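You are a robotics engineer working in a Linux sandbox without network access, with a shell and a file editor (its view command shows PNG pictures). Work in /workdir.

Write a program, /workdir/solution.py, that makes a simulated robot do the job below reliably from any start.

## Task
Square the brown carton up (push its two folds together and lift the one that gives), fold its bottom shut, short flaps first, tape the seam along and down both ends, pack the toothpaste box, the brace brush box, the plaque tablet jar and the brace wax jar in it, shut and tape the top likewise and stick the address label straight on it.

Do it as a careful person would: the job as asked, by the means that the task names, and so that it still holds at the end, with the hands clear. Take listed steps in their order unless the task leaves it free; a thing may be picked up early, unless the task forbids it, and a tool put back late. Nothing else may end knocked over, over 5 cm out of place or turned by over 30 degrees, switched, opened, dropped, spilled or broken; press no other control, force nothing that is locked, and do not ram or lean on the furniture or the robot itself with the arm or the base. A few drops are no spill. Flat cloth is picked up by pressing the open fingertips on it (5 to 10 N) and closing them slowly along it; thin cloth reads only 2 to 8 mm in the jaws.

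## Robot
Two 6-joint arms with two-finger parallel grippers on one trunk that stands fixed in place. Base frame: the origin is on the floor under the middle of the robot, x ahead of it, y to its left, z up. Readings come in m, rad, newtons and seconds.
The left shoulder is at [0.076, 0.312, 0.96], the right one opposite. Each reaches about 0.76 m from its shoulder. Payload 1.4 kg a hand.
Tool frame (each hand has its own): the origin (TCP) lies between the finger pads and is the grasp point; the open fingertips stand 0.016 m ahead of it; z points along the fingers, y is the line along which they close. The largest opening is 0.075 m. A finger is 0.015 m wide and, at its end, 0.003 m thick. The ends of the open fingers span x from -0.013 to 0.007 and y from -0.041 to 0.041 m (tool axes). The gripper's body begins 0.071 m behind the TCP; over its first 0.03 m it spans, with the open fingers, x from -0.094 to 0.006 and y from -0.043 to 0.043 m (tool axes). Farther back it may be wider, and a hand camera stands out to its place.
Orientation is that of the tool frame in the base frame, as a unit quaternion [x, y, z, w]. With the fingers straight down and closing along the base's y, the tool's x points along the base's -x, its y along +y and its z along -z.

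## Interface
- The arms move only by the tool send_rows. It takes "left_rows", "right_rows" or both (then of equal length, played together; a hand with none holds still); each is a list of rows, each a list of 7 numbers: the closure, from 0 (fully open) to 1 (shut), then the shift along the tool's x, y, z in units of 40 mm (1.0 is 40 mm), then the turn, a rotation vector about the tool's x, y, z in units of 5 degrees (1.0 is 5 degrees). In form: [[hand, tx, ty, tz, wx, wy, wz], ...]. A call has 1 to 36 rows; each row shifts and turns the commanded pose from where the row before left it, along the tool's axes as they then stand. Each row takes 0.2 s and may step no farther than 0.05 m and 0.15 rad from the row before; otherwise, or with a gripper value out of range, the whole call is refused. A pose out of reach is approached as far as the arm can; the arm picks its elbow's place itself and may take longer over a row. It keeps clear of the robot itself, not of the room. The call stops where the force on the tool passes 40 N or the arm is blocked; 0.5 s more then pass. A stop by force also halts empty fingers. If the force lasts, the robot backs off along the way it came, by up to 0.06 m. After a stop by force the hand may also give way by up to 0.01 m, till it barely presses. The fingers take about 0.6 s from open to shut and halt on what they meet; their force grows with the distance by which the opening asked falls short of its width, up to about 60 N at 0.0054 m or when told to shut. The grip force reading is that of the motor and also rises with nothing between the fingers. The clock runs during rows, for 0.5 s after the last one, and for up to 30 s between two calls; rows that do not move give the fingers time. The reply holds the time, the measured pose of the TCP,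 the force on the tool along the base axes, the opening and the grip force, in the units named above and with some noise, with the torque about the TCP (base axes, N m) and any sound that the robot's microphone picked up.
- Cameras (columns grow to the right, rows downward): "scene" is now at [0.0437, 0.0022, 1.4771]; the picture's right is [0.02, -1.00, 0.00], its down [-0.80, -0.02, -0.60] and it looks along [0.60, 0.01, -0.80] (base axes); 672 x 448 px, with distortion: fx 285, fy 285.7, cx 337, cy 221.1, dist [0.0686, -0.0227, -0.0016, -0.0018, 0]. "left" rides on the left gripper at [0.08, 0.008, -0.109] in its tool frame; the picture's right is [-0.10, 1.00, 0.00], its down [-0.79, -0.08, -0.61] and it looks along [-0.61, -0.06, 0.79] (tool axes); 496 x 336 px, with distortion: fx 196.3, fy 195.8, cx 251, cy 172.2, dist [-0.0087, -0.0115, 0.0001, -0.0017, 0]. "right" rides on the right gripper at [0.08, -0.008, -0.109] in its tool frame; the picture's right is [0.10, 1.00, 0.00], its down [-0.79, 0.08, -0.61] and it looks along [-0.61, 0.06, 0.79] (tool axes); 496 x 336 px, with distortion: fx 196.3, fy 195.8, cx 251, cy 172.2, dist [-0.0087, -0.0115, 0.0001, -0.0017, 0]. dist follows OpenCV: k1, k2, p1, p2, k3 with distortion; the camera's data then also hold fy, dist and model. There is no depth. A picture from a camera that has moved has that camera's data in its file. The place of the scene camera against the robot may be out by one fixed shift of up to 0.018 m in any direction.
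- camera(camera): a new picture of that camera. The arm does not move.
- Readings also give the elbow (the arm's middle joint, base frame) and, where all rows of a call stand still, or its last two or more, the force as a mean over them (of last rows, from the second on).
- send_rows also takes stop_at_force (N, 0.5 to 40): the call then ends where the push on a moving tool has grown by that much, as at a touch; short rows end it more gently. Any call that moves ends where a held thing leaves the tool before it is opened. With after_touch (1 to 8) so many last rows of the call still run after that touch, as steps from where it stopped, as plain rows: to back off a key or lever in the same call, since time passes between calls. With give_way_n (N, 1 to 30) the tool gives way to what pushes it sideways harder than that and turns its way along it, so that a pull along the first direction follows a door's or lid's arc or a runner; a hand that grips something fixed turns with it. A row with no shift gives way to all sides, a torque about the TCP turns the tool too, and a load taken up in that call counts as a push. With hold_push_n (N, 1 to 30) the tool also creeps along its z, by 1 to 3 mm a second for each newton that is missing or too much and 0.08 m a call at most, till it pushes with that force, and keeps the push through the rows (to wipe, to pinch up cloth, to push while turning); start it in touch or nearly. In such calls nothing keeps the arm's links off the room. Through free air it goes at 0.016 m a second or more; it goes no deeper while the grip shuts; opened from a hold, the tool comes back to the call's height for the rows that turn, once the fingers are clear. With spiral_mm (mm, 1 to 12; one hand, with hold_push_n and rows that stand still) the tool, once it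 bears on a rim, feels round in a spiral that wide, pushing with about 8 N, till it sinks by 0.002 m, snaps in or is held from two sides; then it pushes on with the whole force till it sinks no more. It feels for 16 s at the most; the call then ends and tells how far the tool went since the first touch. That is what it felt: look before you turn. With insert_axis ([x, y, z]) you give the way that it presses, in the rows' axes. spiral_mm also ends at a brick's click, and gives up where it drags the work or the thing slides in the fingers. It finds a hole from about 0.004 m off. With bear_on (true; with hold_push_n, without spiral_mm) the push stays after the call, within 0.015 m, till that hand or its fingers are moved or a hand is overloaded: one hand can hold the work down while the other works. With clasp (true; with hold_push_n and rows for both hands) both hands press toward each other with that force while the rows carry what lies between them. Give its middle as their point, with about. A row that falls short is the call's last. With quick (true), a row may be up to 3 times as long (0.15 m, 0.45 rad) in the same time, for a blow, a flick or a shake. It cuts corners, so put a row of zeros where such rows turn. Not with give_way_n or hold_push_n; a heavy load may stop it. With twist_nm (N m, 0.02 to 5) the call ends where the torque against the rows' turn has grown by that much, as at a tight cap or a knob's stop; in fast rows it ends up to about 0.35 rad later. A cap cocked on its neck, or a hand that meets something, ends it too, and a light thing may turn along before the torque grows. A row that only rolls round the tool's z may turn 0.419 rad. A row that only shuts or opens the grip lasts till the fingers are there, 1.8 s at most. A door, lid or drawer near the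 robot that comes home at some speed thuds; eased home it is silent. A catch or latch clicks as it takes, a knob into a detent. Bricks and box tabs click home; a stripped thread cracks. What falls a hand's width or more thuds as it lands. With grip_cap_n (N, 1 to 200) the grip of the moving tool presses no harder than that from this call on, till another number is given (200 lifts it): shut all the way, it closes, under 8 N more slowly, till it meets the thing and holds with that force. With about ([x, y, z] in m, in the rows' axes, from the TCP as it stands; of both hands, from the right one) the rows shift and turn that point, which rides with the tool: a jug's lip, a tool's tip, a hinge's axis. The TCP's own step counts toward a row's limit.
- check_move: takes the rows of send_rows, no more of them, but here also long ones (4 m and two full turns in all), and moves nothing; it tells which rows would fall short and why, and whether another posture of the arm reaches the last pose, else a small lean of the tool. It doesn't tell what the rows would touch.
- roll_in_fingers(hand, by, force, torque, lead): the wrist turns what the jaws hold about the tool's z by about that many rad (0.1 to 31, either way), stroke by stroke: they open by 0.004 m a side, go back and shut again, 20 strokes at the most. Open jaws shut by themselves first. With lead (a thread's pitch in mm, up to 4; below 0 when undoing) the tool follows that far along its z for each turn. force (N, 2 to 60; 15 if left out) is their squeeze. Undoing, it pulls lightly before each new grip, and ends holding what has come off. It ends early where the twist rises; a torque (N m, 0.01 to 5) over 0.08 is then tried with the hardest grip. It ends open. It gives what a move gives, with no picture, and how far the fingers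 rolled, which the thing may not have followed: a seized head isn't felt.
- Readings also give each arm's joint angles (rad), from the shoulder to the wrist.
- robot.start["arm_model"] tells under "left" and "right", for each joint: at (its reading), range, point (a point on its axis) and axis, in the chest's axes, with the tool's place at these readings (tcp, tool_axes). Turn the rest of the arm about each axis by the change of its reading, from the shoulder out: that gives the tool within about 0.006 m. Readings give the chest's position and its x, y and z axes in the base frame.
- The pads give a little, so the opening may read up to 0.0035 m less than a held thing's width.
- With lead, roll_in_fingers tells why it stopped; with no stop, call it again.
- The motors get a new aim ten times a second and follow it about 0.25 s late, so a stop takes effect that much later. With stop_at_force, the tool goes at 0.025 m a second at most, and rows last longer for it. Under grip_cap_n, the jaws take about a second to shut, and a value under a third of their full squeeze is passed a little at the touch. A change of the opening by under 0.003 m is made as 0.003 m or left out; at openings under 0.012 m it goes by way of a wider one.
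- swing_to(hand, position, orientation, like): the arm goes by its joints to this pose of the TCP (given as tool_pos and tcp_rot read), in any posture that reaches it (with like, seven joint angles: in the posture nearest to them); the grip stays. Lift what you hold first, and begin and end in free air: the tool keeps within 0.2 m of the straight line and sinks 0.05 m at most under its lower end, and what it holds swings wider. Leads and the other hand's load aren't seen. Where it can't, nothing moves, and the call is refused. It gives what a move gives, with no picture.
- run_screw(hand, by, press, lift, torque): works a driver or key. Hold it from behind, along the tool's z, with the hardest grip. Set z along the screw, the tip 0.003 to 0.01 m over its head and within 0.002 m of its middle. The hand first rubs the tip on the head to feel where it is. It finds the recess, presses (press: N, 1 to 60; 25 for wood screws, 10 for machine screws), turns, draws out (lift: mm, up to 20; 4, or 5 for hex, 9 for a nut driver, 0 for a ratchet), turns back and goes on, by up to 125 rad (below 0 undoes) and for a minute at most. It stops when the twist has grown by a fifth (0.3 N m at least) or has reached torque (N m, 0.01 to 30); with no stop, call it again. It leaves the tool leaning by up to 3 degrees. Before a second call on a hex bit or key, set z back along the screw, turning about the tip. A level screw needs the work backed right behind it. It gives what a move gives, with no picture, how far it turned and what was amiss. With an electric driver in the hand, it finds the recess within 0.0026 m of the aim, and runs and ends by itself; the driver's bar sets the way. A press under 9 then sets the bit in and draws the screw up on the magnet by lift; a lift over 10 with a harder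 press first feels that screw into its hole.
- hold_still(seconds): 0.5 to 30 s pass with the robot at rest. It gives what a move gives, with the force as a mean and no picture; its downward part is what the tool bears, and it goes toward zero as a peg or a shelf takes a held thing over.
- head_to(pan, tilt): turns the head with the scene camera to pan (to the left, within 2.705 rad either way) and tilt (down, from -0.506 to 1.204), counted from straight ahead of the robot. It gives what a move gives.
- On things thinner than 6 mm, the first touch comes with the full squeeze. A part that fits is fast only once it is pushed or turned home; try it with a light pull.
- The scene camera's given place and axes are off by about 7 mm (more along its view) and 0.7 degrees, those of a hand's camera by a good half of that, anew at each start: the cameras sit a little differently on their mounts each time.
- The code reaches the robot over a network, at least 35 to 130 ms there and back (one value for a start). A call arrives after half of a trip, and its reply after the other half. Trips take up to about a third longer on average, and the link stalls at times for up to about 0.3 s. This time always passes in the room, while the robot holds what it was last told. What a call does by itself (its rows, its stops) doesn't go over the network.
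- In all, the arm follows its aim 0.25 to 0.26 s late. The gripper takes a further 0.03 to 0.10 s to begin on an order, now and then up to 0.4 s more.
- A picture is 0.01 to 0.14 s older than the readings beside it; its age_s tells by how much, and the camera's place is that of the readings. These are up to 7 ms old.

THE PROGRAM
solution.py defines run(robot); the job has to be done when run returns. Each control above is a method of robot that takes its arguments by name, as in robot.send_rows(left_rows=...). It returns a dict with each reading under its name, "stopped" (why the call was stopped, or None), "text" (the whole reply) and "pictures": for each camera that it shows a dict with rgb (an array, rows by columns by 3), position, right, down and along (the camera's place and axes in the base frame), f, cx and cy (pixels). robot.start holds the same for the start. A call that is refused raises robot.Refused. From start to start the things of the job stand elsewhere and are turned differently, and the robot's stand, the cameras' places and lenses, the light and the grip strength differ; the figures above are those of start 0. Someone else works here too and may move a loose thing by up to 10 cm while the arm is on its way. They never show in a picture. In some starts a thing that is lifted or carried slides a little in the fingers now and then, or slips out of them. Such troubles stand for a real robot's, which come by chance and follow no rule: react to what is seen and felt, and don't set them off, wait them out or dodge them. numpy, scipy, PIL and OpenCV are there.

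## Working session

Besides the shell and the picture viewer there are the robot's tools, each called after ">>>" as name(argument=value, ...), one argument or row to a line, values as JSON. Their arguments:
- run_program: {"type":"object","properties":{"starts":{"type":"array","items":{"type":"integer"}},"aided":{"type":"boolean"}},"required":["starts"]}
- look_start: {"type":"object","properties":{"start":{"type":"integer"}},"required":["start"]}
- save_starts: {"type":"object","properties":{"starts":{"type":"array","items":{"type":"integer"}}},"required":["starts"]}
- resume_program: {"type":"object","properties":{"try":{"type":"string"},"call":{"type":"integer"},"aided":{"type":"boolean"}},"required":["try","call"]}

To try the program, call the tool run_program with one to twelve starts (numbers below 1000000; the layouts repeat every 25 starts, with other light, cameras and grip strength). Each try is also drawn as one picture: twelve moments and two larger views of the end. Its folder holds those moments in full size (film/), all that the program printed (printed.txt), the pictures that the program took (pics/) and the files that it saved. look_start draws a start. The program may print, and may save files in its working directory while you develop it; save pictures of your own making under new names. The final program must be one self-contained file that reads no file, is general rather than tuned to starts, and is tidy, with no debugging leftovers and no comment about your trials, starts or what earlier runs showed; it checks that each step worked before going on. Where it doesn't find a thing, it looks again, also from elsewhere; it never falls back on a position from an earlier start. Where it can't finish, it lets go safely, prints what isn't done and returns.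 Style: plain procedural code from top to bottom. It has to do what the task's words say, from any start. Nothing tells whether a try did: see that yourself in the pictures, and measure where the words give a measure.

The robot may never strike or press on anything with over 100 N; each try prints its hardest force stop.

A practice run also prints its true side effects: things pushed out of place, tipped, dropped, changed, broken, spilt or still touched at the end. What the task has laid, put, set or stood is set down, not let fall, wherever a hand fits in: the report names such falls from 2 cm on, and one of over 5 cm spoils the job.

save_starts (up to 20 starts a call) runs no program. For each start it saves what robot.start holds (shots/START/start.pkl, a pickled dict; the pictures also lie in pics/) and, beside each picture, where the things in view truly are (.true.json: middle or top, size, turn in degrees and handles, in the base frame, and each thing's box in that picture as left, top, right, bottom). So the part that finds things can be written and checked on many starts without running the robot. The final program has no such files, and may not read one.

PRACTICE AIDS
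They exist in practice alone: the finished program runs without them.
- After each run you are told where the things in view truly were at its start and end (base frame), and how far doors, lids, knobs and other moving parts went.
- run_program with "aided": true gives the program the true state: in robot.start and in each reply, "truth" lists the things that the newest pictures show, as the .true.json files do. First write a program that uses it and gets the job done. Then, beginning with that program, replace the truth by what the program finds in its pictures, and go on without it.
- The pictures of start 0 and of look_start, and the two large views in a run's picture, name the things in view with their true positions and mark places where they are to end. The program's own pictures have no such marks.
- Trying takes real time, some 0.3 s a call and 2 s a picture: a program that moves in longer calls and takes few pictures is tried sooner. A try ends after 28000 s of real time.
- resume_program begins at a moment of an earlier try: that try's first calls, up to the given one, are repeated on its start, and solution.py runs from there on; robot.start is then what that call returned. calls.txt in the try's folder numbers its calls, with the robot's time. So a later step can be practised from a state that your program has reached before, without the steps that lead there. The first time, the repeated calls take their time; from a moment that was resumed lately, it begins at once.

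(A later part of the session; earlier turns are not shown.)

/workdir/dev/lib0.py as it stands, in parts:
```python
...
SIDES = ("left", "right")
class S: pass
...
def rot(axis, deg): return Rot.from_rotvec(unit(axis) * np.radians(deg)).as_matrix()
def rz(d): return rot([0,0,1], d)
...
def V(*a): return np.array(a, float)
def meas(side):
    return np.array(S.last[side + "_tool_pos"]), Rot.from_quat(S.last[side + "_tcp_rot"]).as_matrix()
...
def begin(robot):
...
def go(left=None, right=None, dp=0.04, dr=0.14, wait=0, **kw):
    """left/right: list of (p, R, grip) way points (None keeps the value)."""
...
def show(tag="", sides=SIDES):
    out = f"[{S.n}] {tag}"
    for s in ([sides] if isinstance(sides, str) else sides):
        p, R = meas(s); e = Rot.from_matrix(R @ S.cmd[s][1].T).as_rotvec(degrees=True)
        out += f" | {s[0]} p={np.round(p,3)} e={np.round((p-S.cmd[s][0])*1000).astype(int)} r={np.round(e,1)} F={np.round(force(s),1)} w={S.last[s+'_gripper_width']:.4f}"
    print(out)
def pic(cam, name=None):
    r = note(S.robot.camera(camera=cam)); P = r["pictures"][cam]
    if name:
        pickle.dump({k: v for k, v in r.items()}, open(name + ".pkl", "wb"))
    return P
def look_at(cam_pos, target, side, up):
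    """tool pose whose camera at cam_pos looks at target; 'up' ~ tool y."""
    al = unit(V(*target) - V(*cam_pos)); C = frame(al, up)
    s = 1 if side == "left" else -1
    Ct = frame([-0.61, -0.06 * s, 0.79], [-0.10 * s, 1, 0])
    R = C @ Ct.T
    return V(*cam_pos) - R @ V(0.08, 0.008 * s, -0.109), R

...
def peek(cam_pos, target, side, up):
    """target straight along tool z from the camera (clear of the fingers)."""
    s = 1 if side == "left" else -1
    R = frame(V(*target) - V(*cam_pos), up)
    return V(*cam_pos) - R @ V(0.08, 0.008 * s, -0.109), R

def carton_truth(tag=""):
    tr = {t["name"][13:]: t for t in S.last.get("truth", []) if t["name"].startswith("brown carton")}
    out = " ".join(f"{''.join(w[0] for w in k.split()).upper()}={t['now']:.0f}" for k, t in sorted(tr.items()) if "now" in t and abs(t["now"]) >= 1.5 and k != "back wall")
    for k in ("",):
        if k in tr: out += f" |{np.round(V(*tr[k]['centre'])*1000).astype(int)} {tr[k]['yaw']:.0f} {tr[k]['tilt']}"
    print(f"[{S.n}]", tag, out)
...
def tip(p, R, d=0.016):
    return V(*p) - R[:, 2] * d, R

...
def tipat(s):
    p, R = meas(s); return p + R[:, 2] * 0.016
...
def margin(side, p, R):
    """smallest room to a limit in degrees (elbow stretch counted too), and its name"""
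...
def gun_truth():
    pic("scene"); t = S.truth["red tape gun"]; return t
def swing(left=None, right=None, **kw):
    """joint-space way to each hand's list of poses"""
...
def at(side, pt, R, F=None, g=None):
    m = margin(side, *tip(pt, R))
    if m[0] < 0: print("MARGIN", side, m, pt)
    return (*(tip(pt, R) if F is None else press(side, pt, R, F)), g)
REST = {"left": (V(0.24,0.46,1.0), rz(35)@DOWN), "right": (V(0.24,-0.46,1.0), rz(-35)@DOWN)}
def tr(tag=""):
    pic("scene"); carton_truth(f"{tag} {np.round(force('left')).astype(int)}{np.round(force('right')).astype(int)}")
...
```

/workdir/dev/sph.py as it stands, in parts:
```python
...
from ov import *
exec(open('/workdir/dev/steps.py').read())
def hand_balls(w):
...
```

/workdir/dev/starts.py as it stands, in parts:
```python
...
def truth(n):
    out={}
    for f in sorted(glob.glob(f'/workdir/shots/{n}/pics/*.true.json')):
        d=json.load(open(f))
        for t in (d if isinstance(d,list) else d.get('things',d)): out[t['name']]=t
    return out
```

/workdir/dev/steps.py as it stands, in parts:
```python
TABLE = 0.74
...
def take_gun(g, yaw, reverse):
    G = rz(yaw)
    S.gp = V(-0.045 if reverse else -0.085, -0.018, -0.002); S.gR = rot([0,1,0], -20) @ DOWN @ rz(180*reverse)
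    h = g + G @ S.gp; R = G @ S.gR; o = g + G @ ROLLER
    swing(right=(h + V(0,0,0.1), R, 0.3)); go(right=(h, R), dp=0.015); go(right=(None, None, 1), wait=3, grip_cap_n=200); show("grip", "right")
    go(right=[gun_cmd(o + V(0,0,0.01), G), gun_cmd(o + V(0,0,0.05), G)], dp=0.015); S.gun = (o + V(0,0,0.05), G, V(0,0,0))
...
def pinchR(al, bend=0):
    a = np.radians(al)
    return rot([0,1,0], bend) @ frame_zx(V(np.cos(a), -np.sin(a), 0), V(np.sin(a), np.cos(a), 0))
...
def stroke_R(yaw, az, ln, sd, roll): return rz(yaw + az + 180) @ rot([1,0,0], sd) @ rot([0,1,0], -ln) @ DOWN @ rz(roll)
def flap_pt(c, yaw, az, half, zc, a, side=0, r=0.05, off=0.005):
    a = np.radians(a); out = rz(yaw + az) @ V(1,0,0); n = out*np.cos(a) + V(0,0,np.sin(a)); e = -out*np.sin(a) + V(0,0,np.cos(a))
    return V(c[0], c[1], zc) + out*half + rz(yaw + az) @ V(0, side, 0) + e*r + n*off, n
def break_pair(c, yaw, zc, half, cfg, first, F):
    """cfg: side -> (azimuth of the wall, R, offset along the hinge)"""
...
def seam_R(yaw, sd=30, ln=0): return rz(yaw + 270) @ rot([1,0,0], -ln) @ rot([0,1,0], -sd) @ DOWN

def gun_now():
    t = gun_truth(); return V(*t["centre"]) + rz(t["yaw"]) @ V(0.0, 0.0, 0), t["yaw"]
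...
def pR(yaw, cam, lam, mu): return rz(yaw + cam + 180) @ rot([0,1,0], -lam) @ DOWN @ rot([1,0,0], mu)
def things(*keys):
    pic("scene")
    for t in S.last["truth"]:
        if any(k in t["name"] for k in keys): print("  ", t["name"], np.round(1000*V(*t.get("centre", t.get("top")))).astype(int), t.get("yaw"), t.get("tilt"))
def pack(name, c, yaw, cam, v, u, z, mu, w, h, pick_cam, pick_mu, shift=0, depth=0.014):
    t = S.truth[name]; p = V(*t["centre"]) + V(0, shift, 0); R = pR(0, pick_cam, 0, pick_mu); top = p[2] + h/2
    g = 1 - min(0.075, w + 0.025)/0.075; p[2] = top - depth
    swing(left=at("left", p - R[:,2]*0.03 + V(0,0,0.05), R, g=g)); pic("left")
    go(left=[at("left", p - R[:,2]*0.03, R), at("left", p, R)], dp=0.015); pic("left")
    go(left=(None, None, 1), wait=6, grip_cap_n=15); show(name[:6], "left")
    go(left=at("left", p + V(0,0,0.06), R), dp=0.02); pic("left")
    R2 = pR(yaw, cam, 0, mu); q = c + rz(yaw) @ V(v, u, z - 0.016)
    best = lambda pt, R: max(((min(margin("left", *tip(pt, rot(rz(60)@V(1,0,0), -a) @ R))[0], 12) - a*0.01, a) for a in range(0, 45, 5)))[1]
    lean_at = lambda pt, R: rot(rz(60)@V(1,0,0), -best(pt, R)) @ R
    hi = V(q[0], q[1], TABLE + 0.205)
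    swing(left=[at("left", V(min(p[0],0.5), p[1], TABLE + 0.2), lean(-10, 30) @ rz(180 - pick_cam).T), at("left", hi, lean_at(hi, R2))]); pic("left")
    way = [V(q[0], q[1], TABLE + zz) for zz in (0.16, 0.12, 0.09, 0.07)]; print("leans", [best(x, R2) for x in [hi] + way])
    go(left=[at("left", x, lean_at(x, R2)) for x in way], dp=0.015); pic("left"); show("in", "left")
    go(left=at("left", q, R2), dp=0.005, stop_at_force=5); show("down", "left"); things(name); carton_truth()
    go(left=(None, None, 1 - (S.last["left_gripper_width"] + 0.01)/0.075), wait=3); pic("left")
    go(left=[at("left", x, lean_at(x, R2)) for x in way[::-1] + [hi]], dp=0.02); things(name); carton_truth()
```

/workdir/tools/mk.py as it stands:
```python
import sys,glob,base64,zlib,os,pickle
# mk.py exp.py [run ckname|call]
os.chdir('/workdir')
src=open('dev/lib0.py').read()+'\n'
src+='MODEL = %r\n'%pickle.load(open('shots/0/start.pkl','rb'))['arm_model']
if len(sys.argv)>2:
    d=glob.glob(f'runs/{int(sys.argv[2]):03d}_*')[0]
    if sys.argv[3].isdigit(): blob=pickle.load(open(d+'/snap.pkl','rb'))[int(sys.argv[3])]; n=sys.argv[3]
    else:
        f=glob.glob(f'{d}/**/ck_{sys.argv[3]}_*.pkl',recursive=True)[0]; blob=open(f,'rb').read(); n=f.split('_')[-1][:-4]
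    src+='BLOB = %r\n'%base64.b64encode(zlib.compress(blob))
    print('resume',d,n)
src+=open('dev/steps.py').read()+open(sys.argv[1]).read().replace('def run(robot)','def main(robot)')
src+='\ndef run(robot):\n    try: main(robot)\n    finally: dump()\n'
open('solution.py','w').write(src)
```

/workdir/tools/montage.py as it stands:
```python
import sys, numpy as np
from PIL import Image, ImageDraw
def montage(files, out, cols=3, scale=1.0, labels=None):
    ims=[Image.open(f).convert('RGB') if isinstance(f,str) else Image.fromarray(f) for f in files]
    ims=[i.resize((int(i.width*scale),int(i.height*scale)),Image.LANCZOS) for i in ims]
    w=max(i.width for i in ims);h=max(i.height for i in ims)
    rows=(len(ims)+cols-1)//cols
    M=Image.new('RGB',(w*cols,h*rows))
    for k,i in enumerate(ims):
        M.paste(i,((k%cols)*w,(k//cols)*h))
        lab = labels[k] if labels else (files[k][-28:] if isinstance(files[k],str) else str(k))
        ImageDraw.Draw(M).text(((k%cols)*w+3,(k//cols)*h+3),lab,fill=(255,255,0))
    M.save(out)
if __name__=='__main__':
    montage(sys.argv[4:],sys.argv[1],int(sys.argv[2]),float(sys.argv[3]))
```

View /workdir/tmp/m.png

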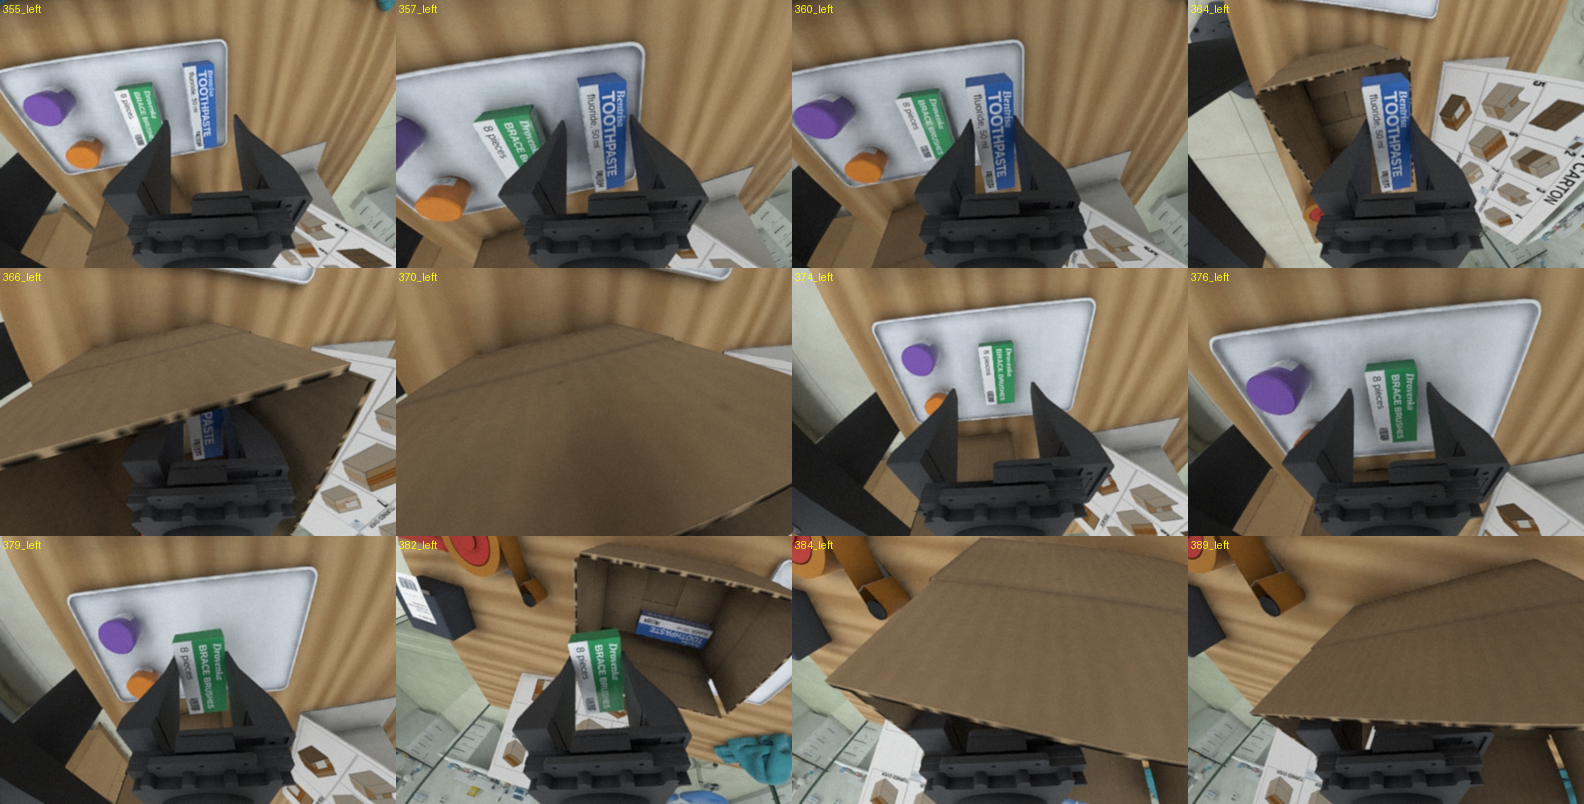

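```bash
cd /workdir
python3 - <<'E'
s=open('/workdir/dev/steps.py').read()
i=s.index("def pack(name")
s=s[:i]+'''def pack(name, c, yaw, cam, v, u, z, lam, mu, w, h, pick_cam, pick_mu, shift=0, depth=0.014):
    t = S.truth[name]; p = V(*t["centre"]) + V(0, shift, 0); R = pR(0, pick_cam, lam, pick_mu); top = p[2] + h/2
    g = 1 - min(0.075, w + 0.025)/0.075; p[2] = top - depth
    ax = rz(60) @ V(1,0,0)
    best = lambda pt, R: max(((min(margin("left", *tip(pt, rot(ax, -a) @ R))[0], 12) - a*0.01, a) for a in range(0, 45, 5)))[1]
    lean_at = lambda pt, R: rot(ax, -best(pt, R)) @ R
    over = V(min(p[0], 0.5), p[1], TABLE + 0.2); over = at("left", over, lean_at(over, R))
    swing(left=[over, at("left", p - R[:,2]*0.03 + V(0,0,0.05), R, g=g)]); pic("left")
    go(left=[at("left", p - R[:,2]*0.03, R), at("left", p, R)], dp=0.015); pic("left")
    go(left=(None, None, 1), wait=6, grip_cap_n=15); show(name[:6], "left")
    go(left=at("left", p + V(0,0,0.06), R), dp=0.02); pic("left")
    R2 = pR(yaw, cam, lam, mu); q = c + rz(yaw) @ V(v, u, z - 0.016)
    hi = V(q[0], q[1], TABLE + 0.205)
    swing(left=[over, at("left", hi, lean_at(hi, R2))]); pic("left")
    way = [V(q[0], q[1], TABLE + zz) for zz in (0.16, 0.12, 0.09, 0.07)]
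    go(left=[at("left", x, lean_at(x, R2)) for x in way], dp=0.015); pic("left"); show("in", "left")
    if np.linalg.norm(meas("left")[0] - S.cmd["left"][0]) > 0.015: raise SystemExit("blocked")
    go(left=at("left", q, R2), dp=0.005); show("down", "left"); things(name)
    go(left=(None, None, 1 - (S.last["left_gripper_width"] + 0.01)/0.075), wait=3)
    go(left=[at("left", x, lean_at(x, R2)) for x in way[::-1] + [hi]], dp=0.02); things(name); carton_truth(); pic("left")
'''
open('/workdir/dev/steps.py','w').write(s)
E
cat > dev/e1.py <<'E'
def run(robot):
    begin(robot); S.log=[]; S.misses=0
    def boxnow():
        t=S.truth["brown carton"]; y=t["yaw"]+90; return V(*(V(*t["centre"])-rz(y)@V(0.072,0,0))[:2],TABLE), y
    pic("scene"); c,yaw=boxnow(); c=c-V(0.006,0.004,0)
    pack("brace brush box", c, yaw, 180, -0.031, -0.058, 0.046, 10, 15, 0.045, 0.022, 90, -5, shift=0.02, depth=0.012)
    c,yaw=boxnow(); c=c-V(0.006,0.004,0)
    pack("plaque tablet jar", c, yaw, 180, -0.031, -0.005, 0.052, 10, 0, 0.038, 0.04, 180, 0)
    c,yaw=boxnow(); c=c-V(0.006,0.004,0)
    pack("brace wax jar", c, yaw, 180, -0.031, 0.046, 0.05, 10, -5, 0.042, 0.032, 180, 0)
    swing(**REST); things("box","jar"); S.c,S.yaw=boxnow()
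E
python3 tools/mk.py dev/e1.py 57 306
```

```text
resume runs/057_start1 306
```

>>> resume_program(
  try="runs/057_start1",
  call=306,
  aided=true,
)

```text
start 1: the program ran to its end; ended at 519 s after 54 calls; force stops 0; side effects: none; picture: runs/058_start1/film.png
truly, at the start (base frame, m): brown carton middle [0.454, 0.01, 0.742], turned -90.0 degrees; toothpaste box middle [0.559, 0.249, 0.759], turned -91.0 degrees; brown carton inside top [0.409, 0.01, 0.813], turned -90.0 degrees; brace brush box middle [0.476, 0.251, 0.755], turned -91.0 degrees; plaque tablet jar middle [0.382, 0.292, 0.764], turned -91.0 degrees; brace wax jar middle [0.381, 0.214, 0.76], turned -91.0 degrees; address label middle [0.452, -0.475, 0.815], turned -99.0 degrees; folded teal t-shirt middle [0.444, 0.482, 0.792], turned -90.0 degrees; folded teal t-shirt middle [0.445, 0.483, 0.771], turned -89.0 degrees; label feeder middle [0.483, -0.479, 0.777], turned -99.0 degrees; folded teal t-shirt middle [0.449, 0.476, 0.75], turned -91.0 degrees; red tape gun middle [0.463, -0.299, 0.769], turned 2.0 degrees; brown carton back bottom flap middle [0.368, -0.13, 0.751], turned to 0.0 degrees (shut 90.0, open 0.0); white goods tray middle [0.461, 0.251, 0.745], turned -91.0 degrees; brown carton back wall middle [0.454, -0.13, 0.751], turned to 178.0 degrees (shut 90.0, open 0.0)
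truly, at the end (base frame, m): brown carton middle [0.503, 0.017, 0.792], turned -79.0 degrees; toothpaste box middle [0.46, 0.041, 0.762], turned -80.0 degrees; brace brush box middle [0.441, -0.056, 0.758], turned 13.0 degrees; address label middle [0.452, -0.475, 0.815], turned -99.0 degrees; red tape gun middle [0.347, -0.337, 0.769], turned 77.0 degrees; folded teal t-shirt middle [0.445, 0.488, 0.792], turned -90.0 degrees; folded teal t-shirt middle [0.445, 0.487, 0.771], turned -89.0 degrees; folded teal t-shirt middle [0.449, 0.479, 0.75], turned -92.0 degrees; label feeder middle [0.483, -0.479, 0.777], turned -99.0 degrees; white goods tray middle [0.461, 0.251, 0.745], turned -91.0 degrees; brown carton left top flap middle [0.414, 0.1, 0.875], turned to 0.2 degrees (shut 90.0, open 0.0); brown carton right top flap middle [0.453, -0.1, 0.875], turned to 0.4 degrees (shut 90.0, open 0.0); brown carton left wall middle [0.414, 0.1, 0.792], turned to 87.3 degrees (shut 90.0, open 0.0)
truly, parts that move: brown carton back bottom flap turns from 90 (shut) to 0 (open) degrees: 0 at the start, 0 to 90.2 on the way, 90.2 at the end; brown carton back wall turns from 90 (shut) to 0 (open) degrees: 178 at the start, 92.7 to 178 on the way, 92.7 at the end; brown carton left top flap turns from 90 (shut) to 0 (open) degrees: 0.5 at the start, 0.2 to 0.5 on the way, 0.2 at the end; brown carton right top flap turns from 90 (shut) to 0 (open) degrees: 0.4 at the start, 0.4 to 0.4 on the way, 0.4 at the end; brown carton left wall turns from 90 (shut) to 0 (open) degrees: 87.3 at the start, 87.3 to 87.3 on the way, 87.3 at the end; brown carton front top flap turns from 90 (shut) to 0 (open) degrees: -1.1 at the start, -1.1 to -1 on the way, -1 at the end; brown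 carton left bottom flap turns from 90 (shut) to 0 (open) degrees: 89.9 at the start, 89.9 to 89.9 on the way, 89.9 at the end; brown carton front bottom flap turns from 90 (shut) to 0 (open) degrees: 90.2 at the start, 90.2 to 90.2 on the way, 90.2 at the end
[312] brace  | l p=[0.47  0.276 0.773] e=[-5  2  3] r=[-0.4  1.1  0.5] F=[ 0.2 -0.2  1.1] w=0.0442
[318] in | l p=[ 0.404 -0.058  0.834] e=[0 2 9] r=[-0.6  1.1  0.1] F=[-0.2  0.3  0.7] w=0.0442
[319] down | l p=[ 0.403 -0.06   0.809] e=[-1  0 24] r=[-0.8  0.9  0.2] F=[-0.1  1.   6. ] w=0.0442
   brace brush box [442 -57 758] 14.0 0
[323]  FBF=90 LBF=90 LW=87 RBF=90 RW=87 |[504  17 792] -79 90
[329] plaque | l p=[0.374 0.293 0.791] e=[-5  1  5] r=[-0.5  1.1  0.4] F=[ 0.4 -0.2 -1. ] w=0.0373
[335] in | l p=[ 0.393 -0.01   0.836] e=[-2  2 10] r=[-0.3  1.2  0.3] F=[ 0.5 -0.3  0.3] w=0.0373
[336] down | l p=[ 0.394 -0.012  0.803] e=[-1  0 11] r=[-0.4  1.1  0.3] F=[-0.9  1.2  0. ] w=0.0373
[340]  FBF=90 LBF=90 LW=87 RBF=90 RW=87 |[504  17 792] -79 90
[346] brace  | l p=[0.374 0.215 0.785] e=[-4  1  7] r=[-0.4  1.2  0.2] F=[ 0.2 -0.1 -0.8] w=0.0413
[352] in | l p=[0.385 0.037 0.835] e=[-1  1 10] r=[-0.4  1.   0.2] F=[-0.1 -0.8  0. ] w=0.0413
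[353] down | l p=[0.385 0.037 0.802] e=[-1  1 12] r=[-0.6  1.   0.4] F=[ 1.2 -0.7  1.3] w=0.0413
[357]  FBF=90 LBF=90 LW=87 RBF=90 RW=87 |[503  17 792] -79 90
   toothpaste box [460  41 762] -80.0 0
   brace brush box [441 -56 758] 13.0 0
```

```bash
cd /workdir
python3 tools/last.py -k left -c 3 -s 1 -i=-13,-9,-8,-7,-3,-1
```

```text
/workdir/runs/058_start1 6
```

View /workdir/tmp/m.png

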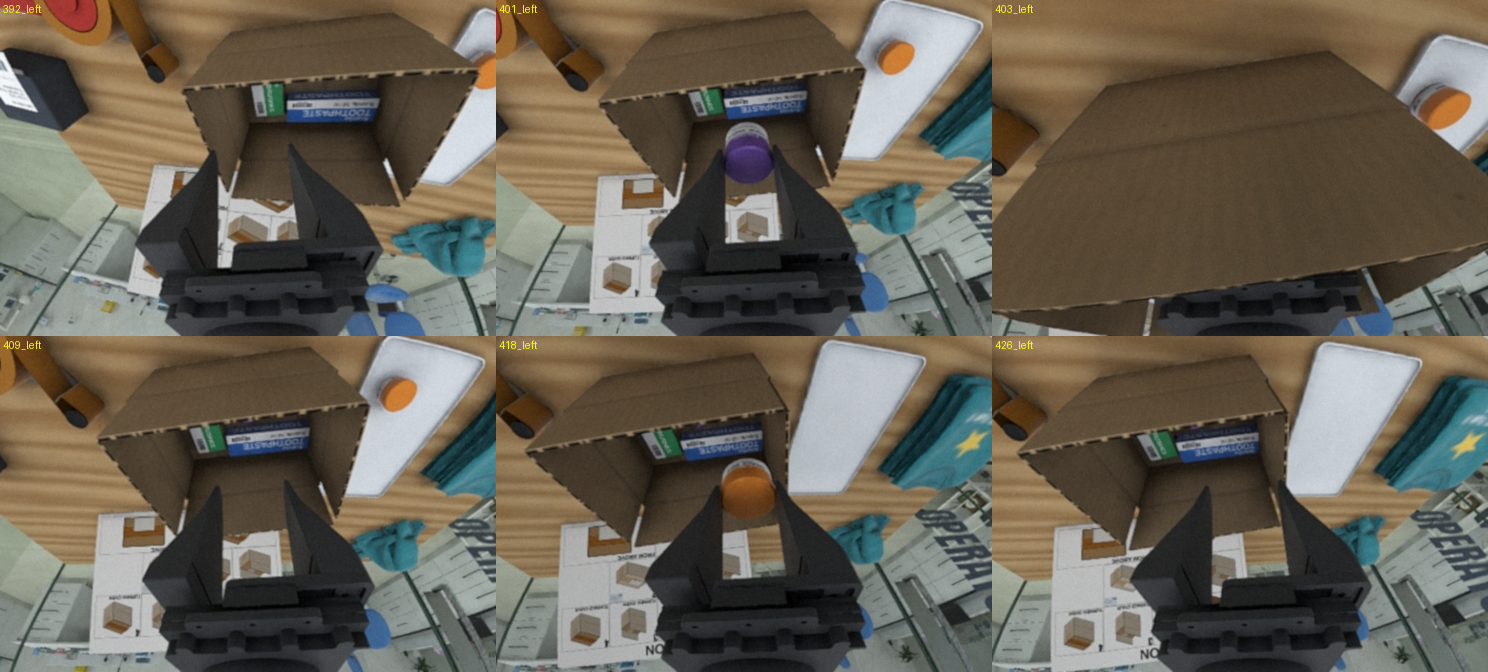

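```bash
cd /workdir && cat >> dev/steps.py <<'E'
def short_flaps(c, yaw, zc):
    az = {"left": 90, "right": 270}
    break_pair(c, yaw, zc, 0.1, {s: (az[s], stroke_R(yaw, az[s], 50, 0, 0), 0) for s in SIDES}, "right", 6.5)
    def pose(s, a, F=0, off=0.005, up=0):
        ln = np.interp(a, [55, 90, 115, 135, 150], [50, 40, 35, 28, 21])
        p, n = flap_pt(c, yaw, az[s], 0.1, zc, a, 0, 0.048, off); return at(s, p + V(0,0,up), stroke_R(yaw, az[s], ln, 0, 0), -n*F, 1)
    U = rz(yaw + 90); m = lambda s: np.round(U.T @ (tipat(s) - V(c[0], c[1], zc))*1000).astype(int)
    go(**{s: [pose(s, a, 3) for a in (70, 85, 100, 120)] for s in SIDES}, dp=0.006); tr(f"120 {m('left')}{m('right')}")
    for a in (135, 145, 150):
        go(**{s: pose(s, a, 4.5) for s in SIDES}, dp=0.004); tr(f"{a} {m('left')}{m('right')}")
    go(**{s: [pose(s, x, 0) for x in (140, 120, 100, 80)] + [pose(s, 70, 0, 0.02, 0.08)] for s in SIDES}, dp=0.01); tr("free")
def pinch_turn(c, yaw, zc, c2, yaw2, sv=-1, al=45, u=0.01):
    def pose(f, up=0, g=None):
        B = rz(yaw + (yaw2 - yaw)*f); b = c + (c2 - c)*f
        return at("left", V(b[0], b[1], zc + 0.042 + up) + B @ V(sv*0.0715, u, 0), B @ pinchR(al, 90), g=g)
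    swing(left=pose(0, 0.07, 0.3)); pic("left"); go(left=pose(0), dp=0.015)
    go(left=(None, None, 1), wait=6, grip_cap_n=25); tr("pinched")
    go(left=[pose(f, 0.003) for f in (0.25, 0.5, 0.75, 1)], dp=0.012, dr=0.07); tr("turned"); pic("left")
    go(left=(None, None, 0.4), wait=3); go(left=pose(1, 0.07), dp=0.02); tr("free")
E
cat > dev/e1.py <<'E'
def run(robot):
    begin(robot); S.log=[]; S.misses=0
    def boxnow():
        t=S.truth["brown carton"]; y=t["yaw"]+90; return V(*(V(*t["centre"])-rz(y)@V(0.072,0,0))[:2],TABLE), y
    pic("scene"); c,yaw=boxnow()
    short_flaps(c,yaw,0.84)
    swing(**REST); pic("scene"); c,yaw=boxnow(); print(c,yaw)
    pinch_turn(c,yaw,0.8445,V(0.43,-0.01,TABLE),57)
    swing(**REST); pic("scene"); S.c,S.yaw=boxnow(); print(S.c,S.yaw)
E
python3 tools/mk.py dev/e1.py 58 360
```

```text
resume runs/058_start1 360
```

>>> resume_program(
  try="runs/058_start1",
  call=360,
  aided=true,
)

```text
start 1: the program ran to its end; ended at 586 s after 40 calls; force stops 0; side effects: none; picture: runs/059_start1/film.png
truly, at the start (base frame, m): brown carton middle [0.454, 0.01, 0.742], turned -90.0 degrees; toothpaste box middle [0.559, 0.249, 0.759], turned -91.0 degrees; brown carton inside top [0.409, 0.01, 0.813], turned -90.0 degrees; brace brush box middle [0.476, 0.251, 0.755], turned -91.0 degrees; plaque tablet jar middle [0.382, 0.292, 0.764], turned -91.0 degrees; brace wax jar middle [0.381, 0.214, 0.76], turned -91.0 degrees; address label middle [0.452, -0.475, 0.815], turned -99.0 degrees; folded teal t-shirt middle [0.444, 0.482, 0.792], turned -90.0 degrees; folded teal t-shirt middle [0.445, 0.483, 0.771], turned -89.0 degrees; label feeder middle [0.483, -0.479, 0.777], turned -99.0 degrees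; folded teal t-shirt middle [0.449, 0.476, 0.75], turned -91.0 degrees; red tape gun middle [0.463, -0.299, 0.769], turned 2.0 degrees; brown carton back bottom flap middle [0.368, -0.13, 0.751], turned to 0.0 degrees (shut 90.0, open 0.0); white goods tray middle [0.461, 0.251, 0.745], turned -91.0 degrees; brown carton back wall middle [0.454, -0.13, 0.751], turned to 178.0 degrees (shut 90.0, open 0.0)
truly, at the end (base frame, m): brown carton middle [0.482, 0.059, 0.792], turned -33.0 degrees; toothpaste box middle [0.435, 0.045, 0.762], turned -35.0 degrees; brace brush box middle [0.491, -0.037, 0.758], turned 59.0 degrees; address label middle [0.452, -0.475, 0.815], turned -99.0 degrees; red tape gun middle [0.347, -0.337, 0.769], turned 77.0 degrees; folded teal t-shirt middle [0.445, 0.488, 0.792], turned -90.0 degrees; folded teal t-shirt middle [0.445, 0.487, 0.771], turned -89.0 degrees; folded teal t-shirt middle [0.449, 0.479, 0.75], turned -92.0 degrees; label feeder middle [0.483, -0.479, 0.777], turned -99.0 degrees; white goods tray middle [0.461, 0.251, 0.745], turned -91.0 degrees; brown carton back top flap middle [0.408, -0.065, 0.879], turned to -1.3 degrees (shut 90.0, open 0.0)
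truly, parts that move: brown carton back bottom flap turns from 90 (shut) to 0 (open) degrees: 0 at the start, 0 to 90.2 on the way, 90.1 at the end; brown carton back wall turns from 90 (shut) to 0 (open) degrees: 178 at the start, 92.7 to 178 on the way, 92.7 at the end; brown carton left top flap turns from 90 (shut) to 0 (open) degrees: 0.5 at the start, 0.2 to 146.3 on the way, 83.9 at the end; brown carton front top flap turns from 90 (shut) to 0 (open) degrees: -1.1 at the start, -1.1 to -1 on the way, -1 at the end; brown carton back top flap turns from 90 (shut) to 0 (open) degrees: 0.7 at the start, -2.3 to 1.7 on the way, -1.3 at the end; brown carton left wall turns from 90 (shut) to 0 (open) degrees: 87.3 at the start, 87.3 to 87.3 on the way, 87.3 at the end; brown carton right top flap turns from 90 (shut) to 0 (open) degrees: 0.4 at the start, 0.4 to 159.1 on the way, 86.7 at the end; brown carton left bottom flap turns from 90 (shut) to 0 (open) degrees: 89.9 at the start, 89.8 to 89.9 on the way, 89.8 at the end
[365] 25 [98  0 36][68  0 55] [0 4 1][ 1 -4  1] FBF=90 LBF=90 LTF=8 LW=87 RBF=90 RTF=30 RW=87 |[503  19 792] -79 90
[367] 65 [103   1  32][45 -1 33] [-2  0  0][ 0 -1  2] BBF=90 LBF=90 LTF=2 LW=87 RBF=90 RTF=62 RW=87 |[503  19 792] -79 90
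[369] swap [117   1  60][93  1 29] [ 0  0 -1][0 0 0] BBF=90 LBF=90 LTF=2 LW=87 RBF=90 RTF=29 RW=87 |[503  19 792] -79 90
[371] 25 [78  4 62][77  0 28] [-1  4  1][ 0 -2  0] BBF=90 LBF=90 LTF=23 LW=87 RBF=90 RTF=39 RW=87 |[503  18 792] -79 90
[373] 65 [51  4 38][80  1 27] [-3  2  5][-2 -2  2] FBF=90 LBF=90 LTF=62 LW=87 RBF=90 RTF=37 RW=87 |[503  18 792] -79 90
[375] both [56  2 44][62  0 35] [0 0 3][ 0 -2  3] FBF=90 LBF=90 LTF=55 LW=87 RBF=90 RTF=48 RW=87 |[503  18 792] -79 90
[377] 120 [54 -2 -6][-55  -4 -12] [ 0 -2  4][0 1 4] FBF=90 LBF=90 LTF=117 LW=87 RBF=90 RTF=113 RW=87 |[503  18 792] -79 90
[379] 135 [ 65   3 -25][-66   2 -33] [ 1 -3  2][-3  1  1] BBF=90 FBF=90 LBF=90 LTF=146 LW=87 RBF=90 RTF=143 RW=87 |[503  18 792] -79 90
[381] 145 [ 66   1 -27][-74   3 -39] [-1 -3  3][-1  2  1] BBF=90 FBF=90 LBF=90 LTF=146 LW=87 RBF=90 RTF=155 RW=87 |[503  18 792] -79 90
[383] 150 [ 66  -1 -27][-77   3 -41] [ 1 -4  3][-1  3  2] BBF=90 FBF=90 LBF=90 LTF=146 LW=87 RBF=90 RTF=159 RW=87 |[503  18 792] -79 90
[385] free [-2  0 -1][-1 -1  0] FBF=90 LBF=90 LTF=84 LW=87 RBF=90 RTF=87 RW=87 |[503  18 792] -79 90
[0.432 0.004 0.74 ] 11.0
[392] pinched [0 0 0][ 1 -1  0] BBF=90 BTF=2 FBF=90 LTF=84 LW=87 RBF=90 RTF=87 RW=87 |[507  20 792] -79 90
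[394] turned [-1  2 -2][1 0 0] BBF=90 BTF=-2 FBF=90 LTF=84 LW=87 RBF=90 RTF=87 RW=87 |[482  59 792] -33 90
[398] free [-1  1  0][1 0 1] BBF=90 FBF=90 LTF=84 LW=87 RBF=90 RTF=87 RW=87 |[482  59 792] -33 90
[ 0.443 -0.001  0.74 ] 57.0
```

```bash
cd /workdir
ls runs/046_start1/pics | grep left | grep png; python3 tools/last.py -r 46 -k left -c 3 -s 1 -i=-7,-6,-5,-4,-3,-2
```

```text
218_left.png
220_left.png
223_left.png
226_left.png
229_left.png
232_left.png
235_left.png
238_left.png
241_left.png
244_left.png
/workdir/runs/046_start1 6
```

View /workdir/tmp/m.png

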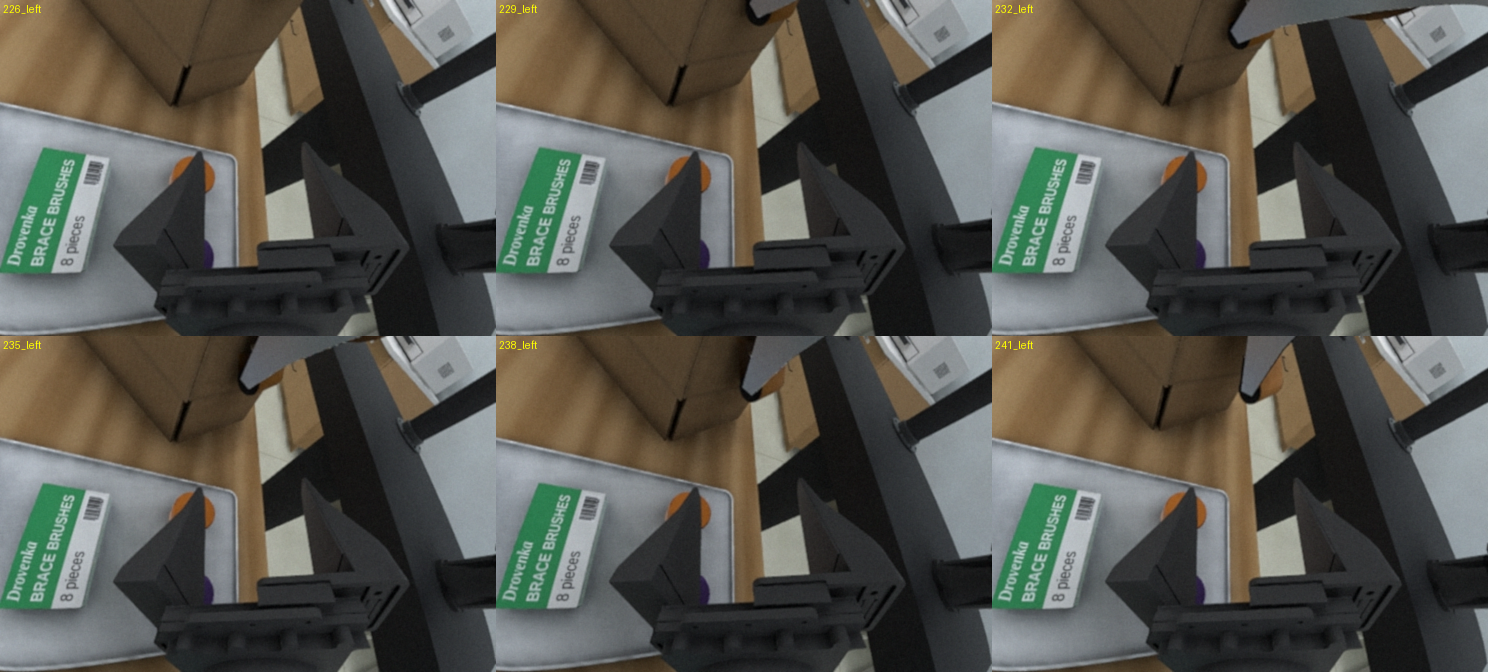

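```bash
cd /workdir && cat >> dev/steps.py <<'E'
def long_flaps(c, yaw, zc):
    RL = seam_R(yaw); RR = stroke_R(yaw, 180, 50, 0, -90); cfg = {"left": (0, RL, 0.04), "right": (180, RR, -0.04)}
    pose = break_pair(c, yaw, zc, 0.07, cfg, "left", 9)
    go(**{s: [pose(s, 75, 0.05, 5), pose(s, 90, 0.045, 9, 0.0)] for s in SIDES}, dp=0.005); tr("both down")
    go(**{s: [pose(s, 70, 0.04, 0, 0.01), pose(s, 50, 0.04, 0, 0.02), pose(s, 50, 0.04, 0, 0.04, 0.04)] for s in SIDES}, dp=0.01)
def heard(r): return "".join(l for l in r["text"].split("\n") if "heard" in l)
E
cat > dev/e1.py <<'E'
def run(robot):
    begin(robot); S.log=[]; S.misses=0
    c=S.c; yaw=S.yaw; zc=0.8445
    long_flaps(c-V(0.005,0.004,0),yaw,zc)
    swing(**REST); tr("free")
    g,gy=gun_now()
    p,R=max((look_at(g+rz(gy)@V(0.11,-0.02,0.16),g+rz(gy)@V(0.11,-0.02,0),"right",rz(a)@V(1,0,0)) for a in range(0,360,20)),key=lambda x:margin("right",*x)[0]); 
    p,R=max((peek(g+rz(gy)@V(0.10,-0.02,0.2),g+rz(gy)@V(0.11,-0.02,0),"right",rz(a)@V(1,0,0)) for a in range(0,360,20)),key=lambda x:margin("right",*x)[0]); print(margin("right",p,R))
    swing(right=(p,R,0)); pic("right","gunpic")
    take_gun(g,gy,True); print(gun_truth())
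E
python3 tools/mk.py dev/e1.py 59 400
```

```text
resume runs/059_start1 400
```

>>> resume_program(
  try="runs/059_start1",
  call=400,
  aided=true,
)

```text
start 1: the program ran to its end; ended at 652 s after 27 calls; force stops 0; side effects: pk gun is still touched; picture: runs/060_start1/film.png
truly, at the start (base frame, m): brown carton middle [0.454, 0.01, 0.742], turned -90.0 degrees; toothpaste box middle [0.559, 0.249, 0.759], turned -91.0 degrees; brown carton inside top [0.409, 0.01, 0.813], turned -90.0 degrees; brace brush box middle [0.476, 0.251, 0.755], turned -91.0 degrees; plaque tablet jar middle [0.382, 0.292, 0.764], turned -91.0 degrees; brace wax jar middle [0.381, 0.214, 0.76], turned -91.0 degrees; address label middle [0.452, -0.475, 0.815], turned -99.0 degrees; folded teal t-shirt middle [0.444, 0.482, 0.792], turned -90.0 degrees; folded teal t-shirt middle [0.445, 0.483, 0.771], turned -89.0 degrees; label feeder middle [0.483, -0.479, 0.777], turned -99.0 degrees; folded teal t-shirt middle [0.449, 0.476, 0.75], turned -91.0 degrees; red tape gun middle [0.463, -0.299, 0.769], turned 2.0 degrees; brown carton back bottom flap middle [0.368, -0.13, 0.751], turned to 0.0 degrees (shut 90.0, open 0.0); white goods tray middle [0.461, 0.251, 0.745], turned -91.0 degrees; brown carton back wall middle [0.454, -0.13, 0.751], turned to 178.0 degrees (shut 90.0, open 0.0)
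truly, at the end (base frame, m): brown carton middle [0.457, 0.043, 0.792], turned -24.0 degrees; toothpaste box middle [0.411, 0.021, 0.762], turned -27.0 degrees; brace brush box middle [0.48, -0.05, 0.758], turned 67.0 degrees; address label middle [0.452, -0.475, 0.815], turned -99.0 degrees; red tape gun middle [0.349, -0.337, 0.815], turned 79.0 degrees; label feeder middle [0.483, -0.479, 0.777], turned -99.0 degrees; brown carton back wall middle [0.402, -0.09, 0.792], turned to 91.7 degrees (shut 90.0, open 0.0); folded teal t-shirt middle [0.445, 0.488, 0.792], turned -90.0 degrees; folded teal t-shirt middle [0.445, 0.487, 0.771], turned -89.0 degrees; brown carton back top flap middle [0.413, -0.065, 0.866], turned to 50.5 degrees (shut 90.0, open 0.0); folded teal t-shirt middle [0.449, 0.479, 0.75], turned -92.0 degrees; brown carton right top flap middle [0.489, -0.051, 0.84], turned to 88.1 degrees (shut 90.0, open 0.0); brown carton right bottom flap middle [0.489, -0.051, 0.745], turned to 89.7 degrees (shut 90.0, open 0.0); brown carton left top flap middle [0.369, 0.004, 0.842], turned to 85.4 degrees (shut 90.0, open 0.0); brown carton left wall middle [0.336, 0.018, 0.792], turned to 88.3 degrees (shut 90.0, open 0.0); white goods tray middle [0.461, 0.251, 0.745], turned -91.0 degrees
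truly, parts that move: brown carton back bottom flap turns from 90 (shut) to 0 (open) degrees: 0 at the start, 0 to 0 on the way, 0 at the end; brown carton back wall turns from 90 (shut) to 0 (open) degrees: 178 at the start, 91.7 to 178 on the way, 91.7 at the end; brown carton left top flap turns from 90 (shut) to 0 (open) degrees: 0.2 at the start, 0.2 to 146.3 on the way, 85.4 at the end; brown carton right top flap turns from 90 (shut) to 0 (open) degrees: 0.4 at the start, 0.4 to 159.1 on the way, 88.1 at the end; brown carton left wall turns from 90 (shut) to 0 (open) degrees: 87.3 at the start, 87.3 to 88.3 on the way, 88.3 at the end; brown carton right wall turns from 90 (shut) to 0 (open) degrees: 87.3 at the start, 87.3 to 88.3 on the way, 88.3 at the end; brown carton back top flap turns from 90 (shut) to 0 (open) degrees: 0.4 at the start, -2.3 to 90.3 on the way, 50.5 at the end; brown carton front top flap turns from 90 (shut) to 0 (open) degrees: -1 at the start, -1 to 21.4 on the way, 8.6 at the end
[404] 25 [50 43 60][ 65 -40  31] [3 8 3][-4 -6  0] BTF=7 FBF=90 FTF=14 LTF=85 LW=88 RBF=90 RTF=87 RW=88 |[478  59 792] -31 90
[406] 65 [45 44 42][ 72 -39  24] [1 5 6][-1 -3  1] BTF=3 FBF=90 FTF=21 LTF=86 LW=88 RBF=90 RTF=87 RW=88 |[475  57 792] -30 90
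[408] swap [68 40 34][ 83 -41  56] [-2  1  0][0 0 0] BTF=2 FBF=90 FTF=8 LTF=84 LW=88 RBF=90 RTF=87 RW=88 |[471  53 792] -28 90
[410] 25 [49 40 29][ 38 -41  68] [3 6 1][-2 -4  3] BTF=35 FTF=15 LTF=84 LW=88 RBF=90 RTF=87 RW=88 |[469  56 792] -27 90
[412] 65 [55 41 30][ 13 -44  34] [2 1 2][-2 -1  4] BTF=70 FBF=90 FTF=13 LTF=88 LW=88 RBF=90 RTF=89 RW=88 |[469  56 792] -27 90
[414] both [44 39 46][ 18 -42  46] [-1  4  3][-1  0  3] BTF=60 FBF=90 FTF=17 LTF=87 LW=88 RBF=90 RTF=88 RW=88 |[469  56 792] -27 90
[416] both down [0 3 9][-3 -2 12] BTF=90 FBF=90 FTF=21 LTF=90 LW=88 RBF=90 RTF=90 RW=88 |[458  49 792] -23 90
[419] free [0 1 0][1 0 0] BTF=50 |[457  43 792] -24 90
(np.float64(38.99799781967101), 'J6')
[425] grip | r p=[ 0.356 -0.384  0.77 ] e=[1 1 3] r=[-0.4 -0.5  0.1] F=[0.5 1.  1.4] w=0.0218
{'name': 'red tape gun', 'centre': [0.349, -0.337, 0.815], 'size': [0.307, 0.125, 0.058], 'yaw': 79.0, 'tilt': 0, 'foot_top_z': [0.786, 0.844], 'handles': [[0.348, -0.432, 0.815]]}
```

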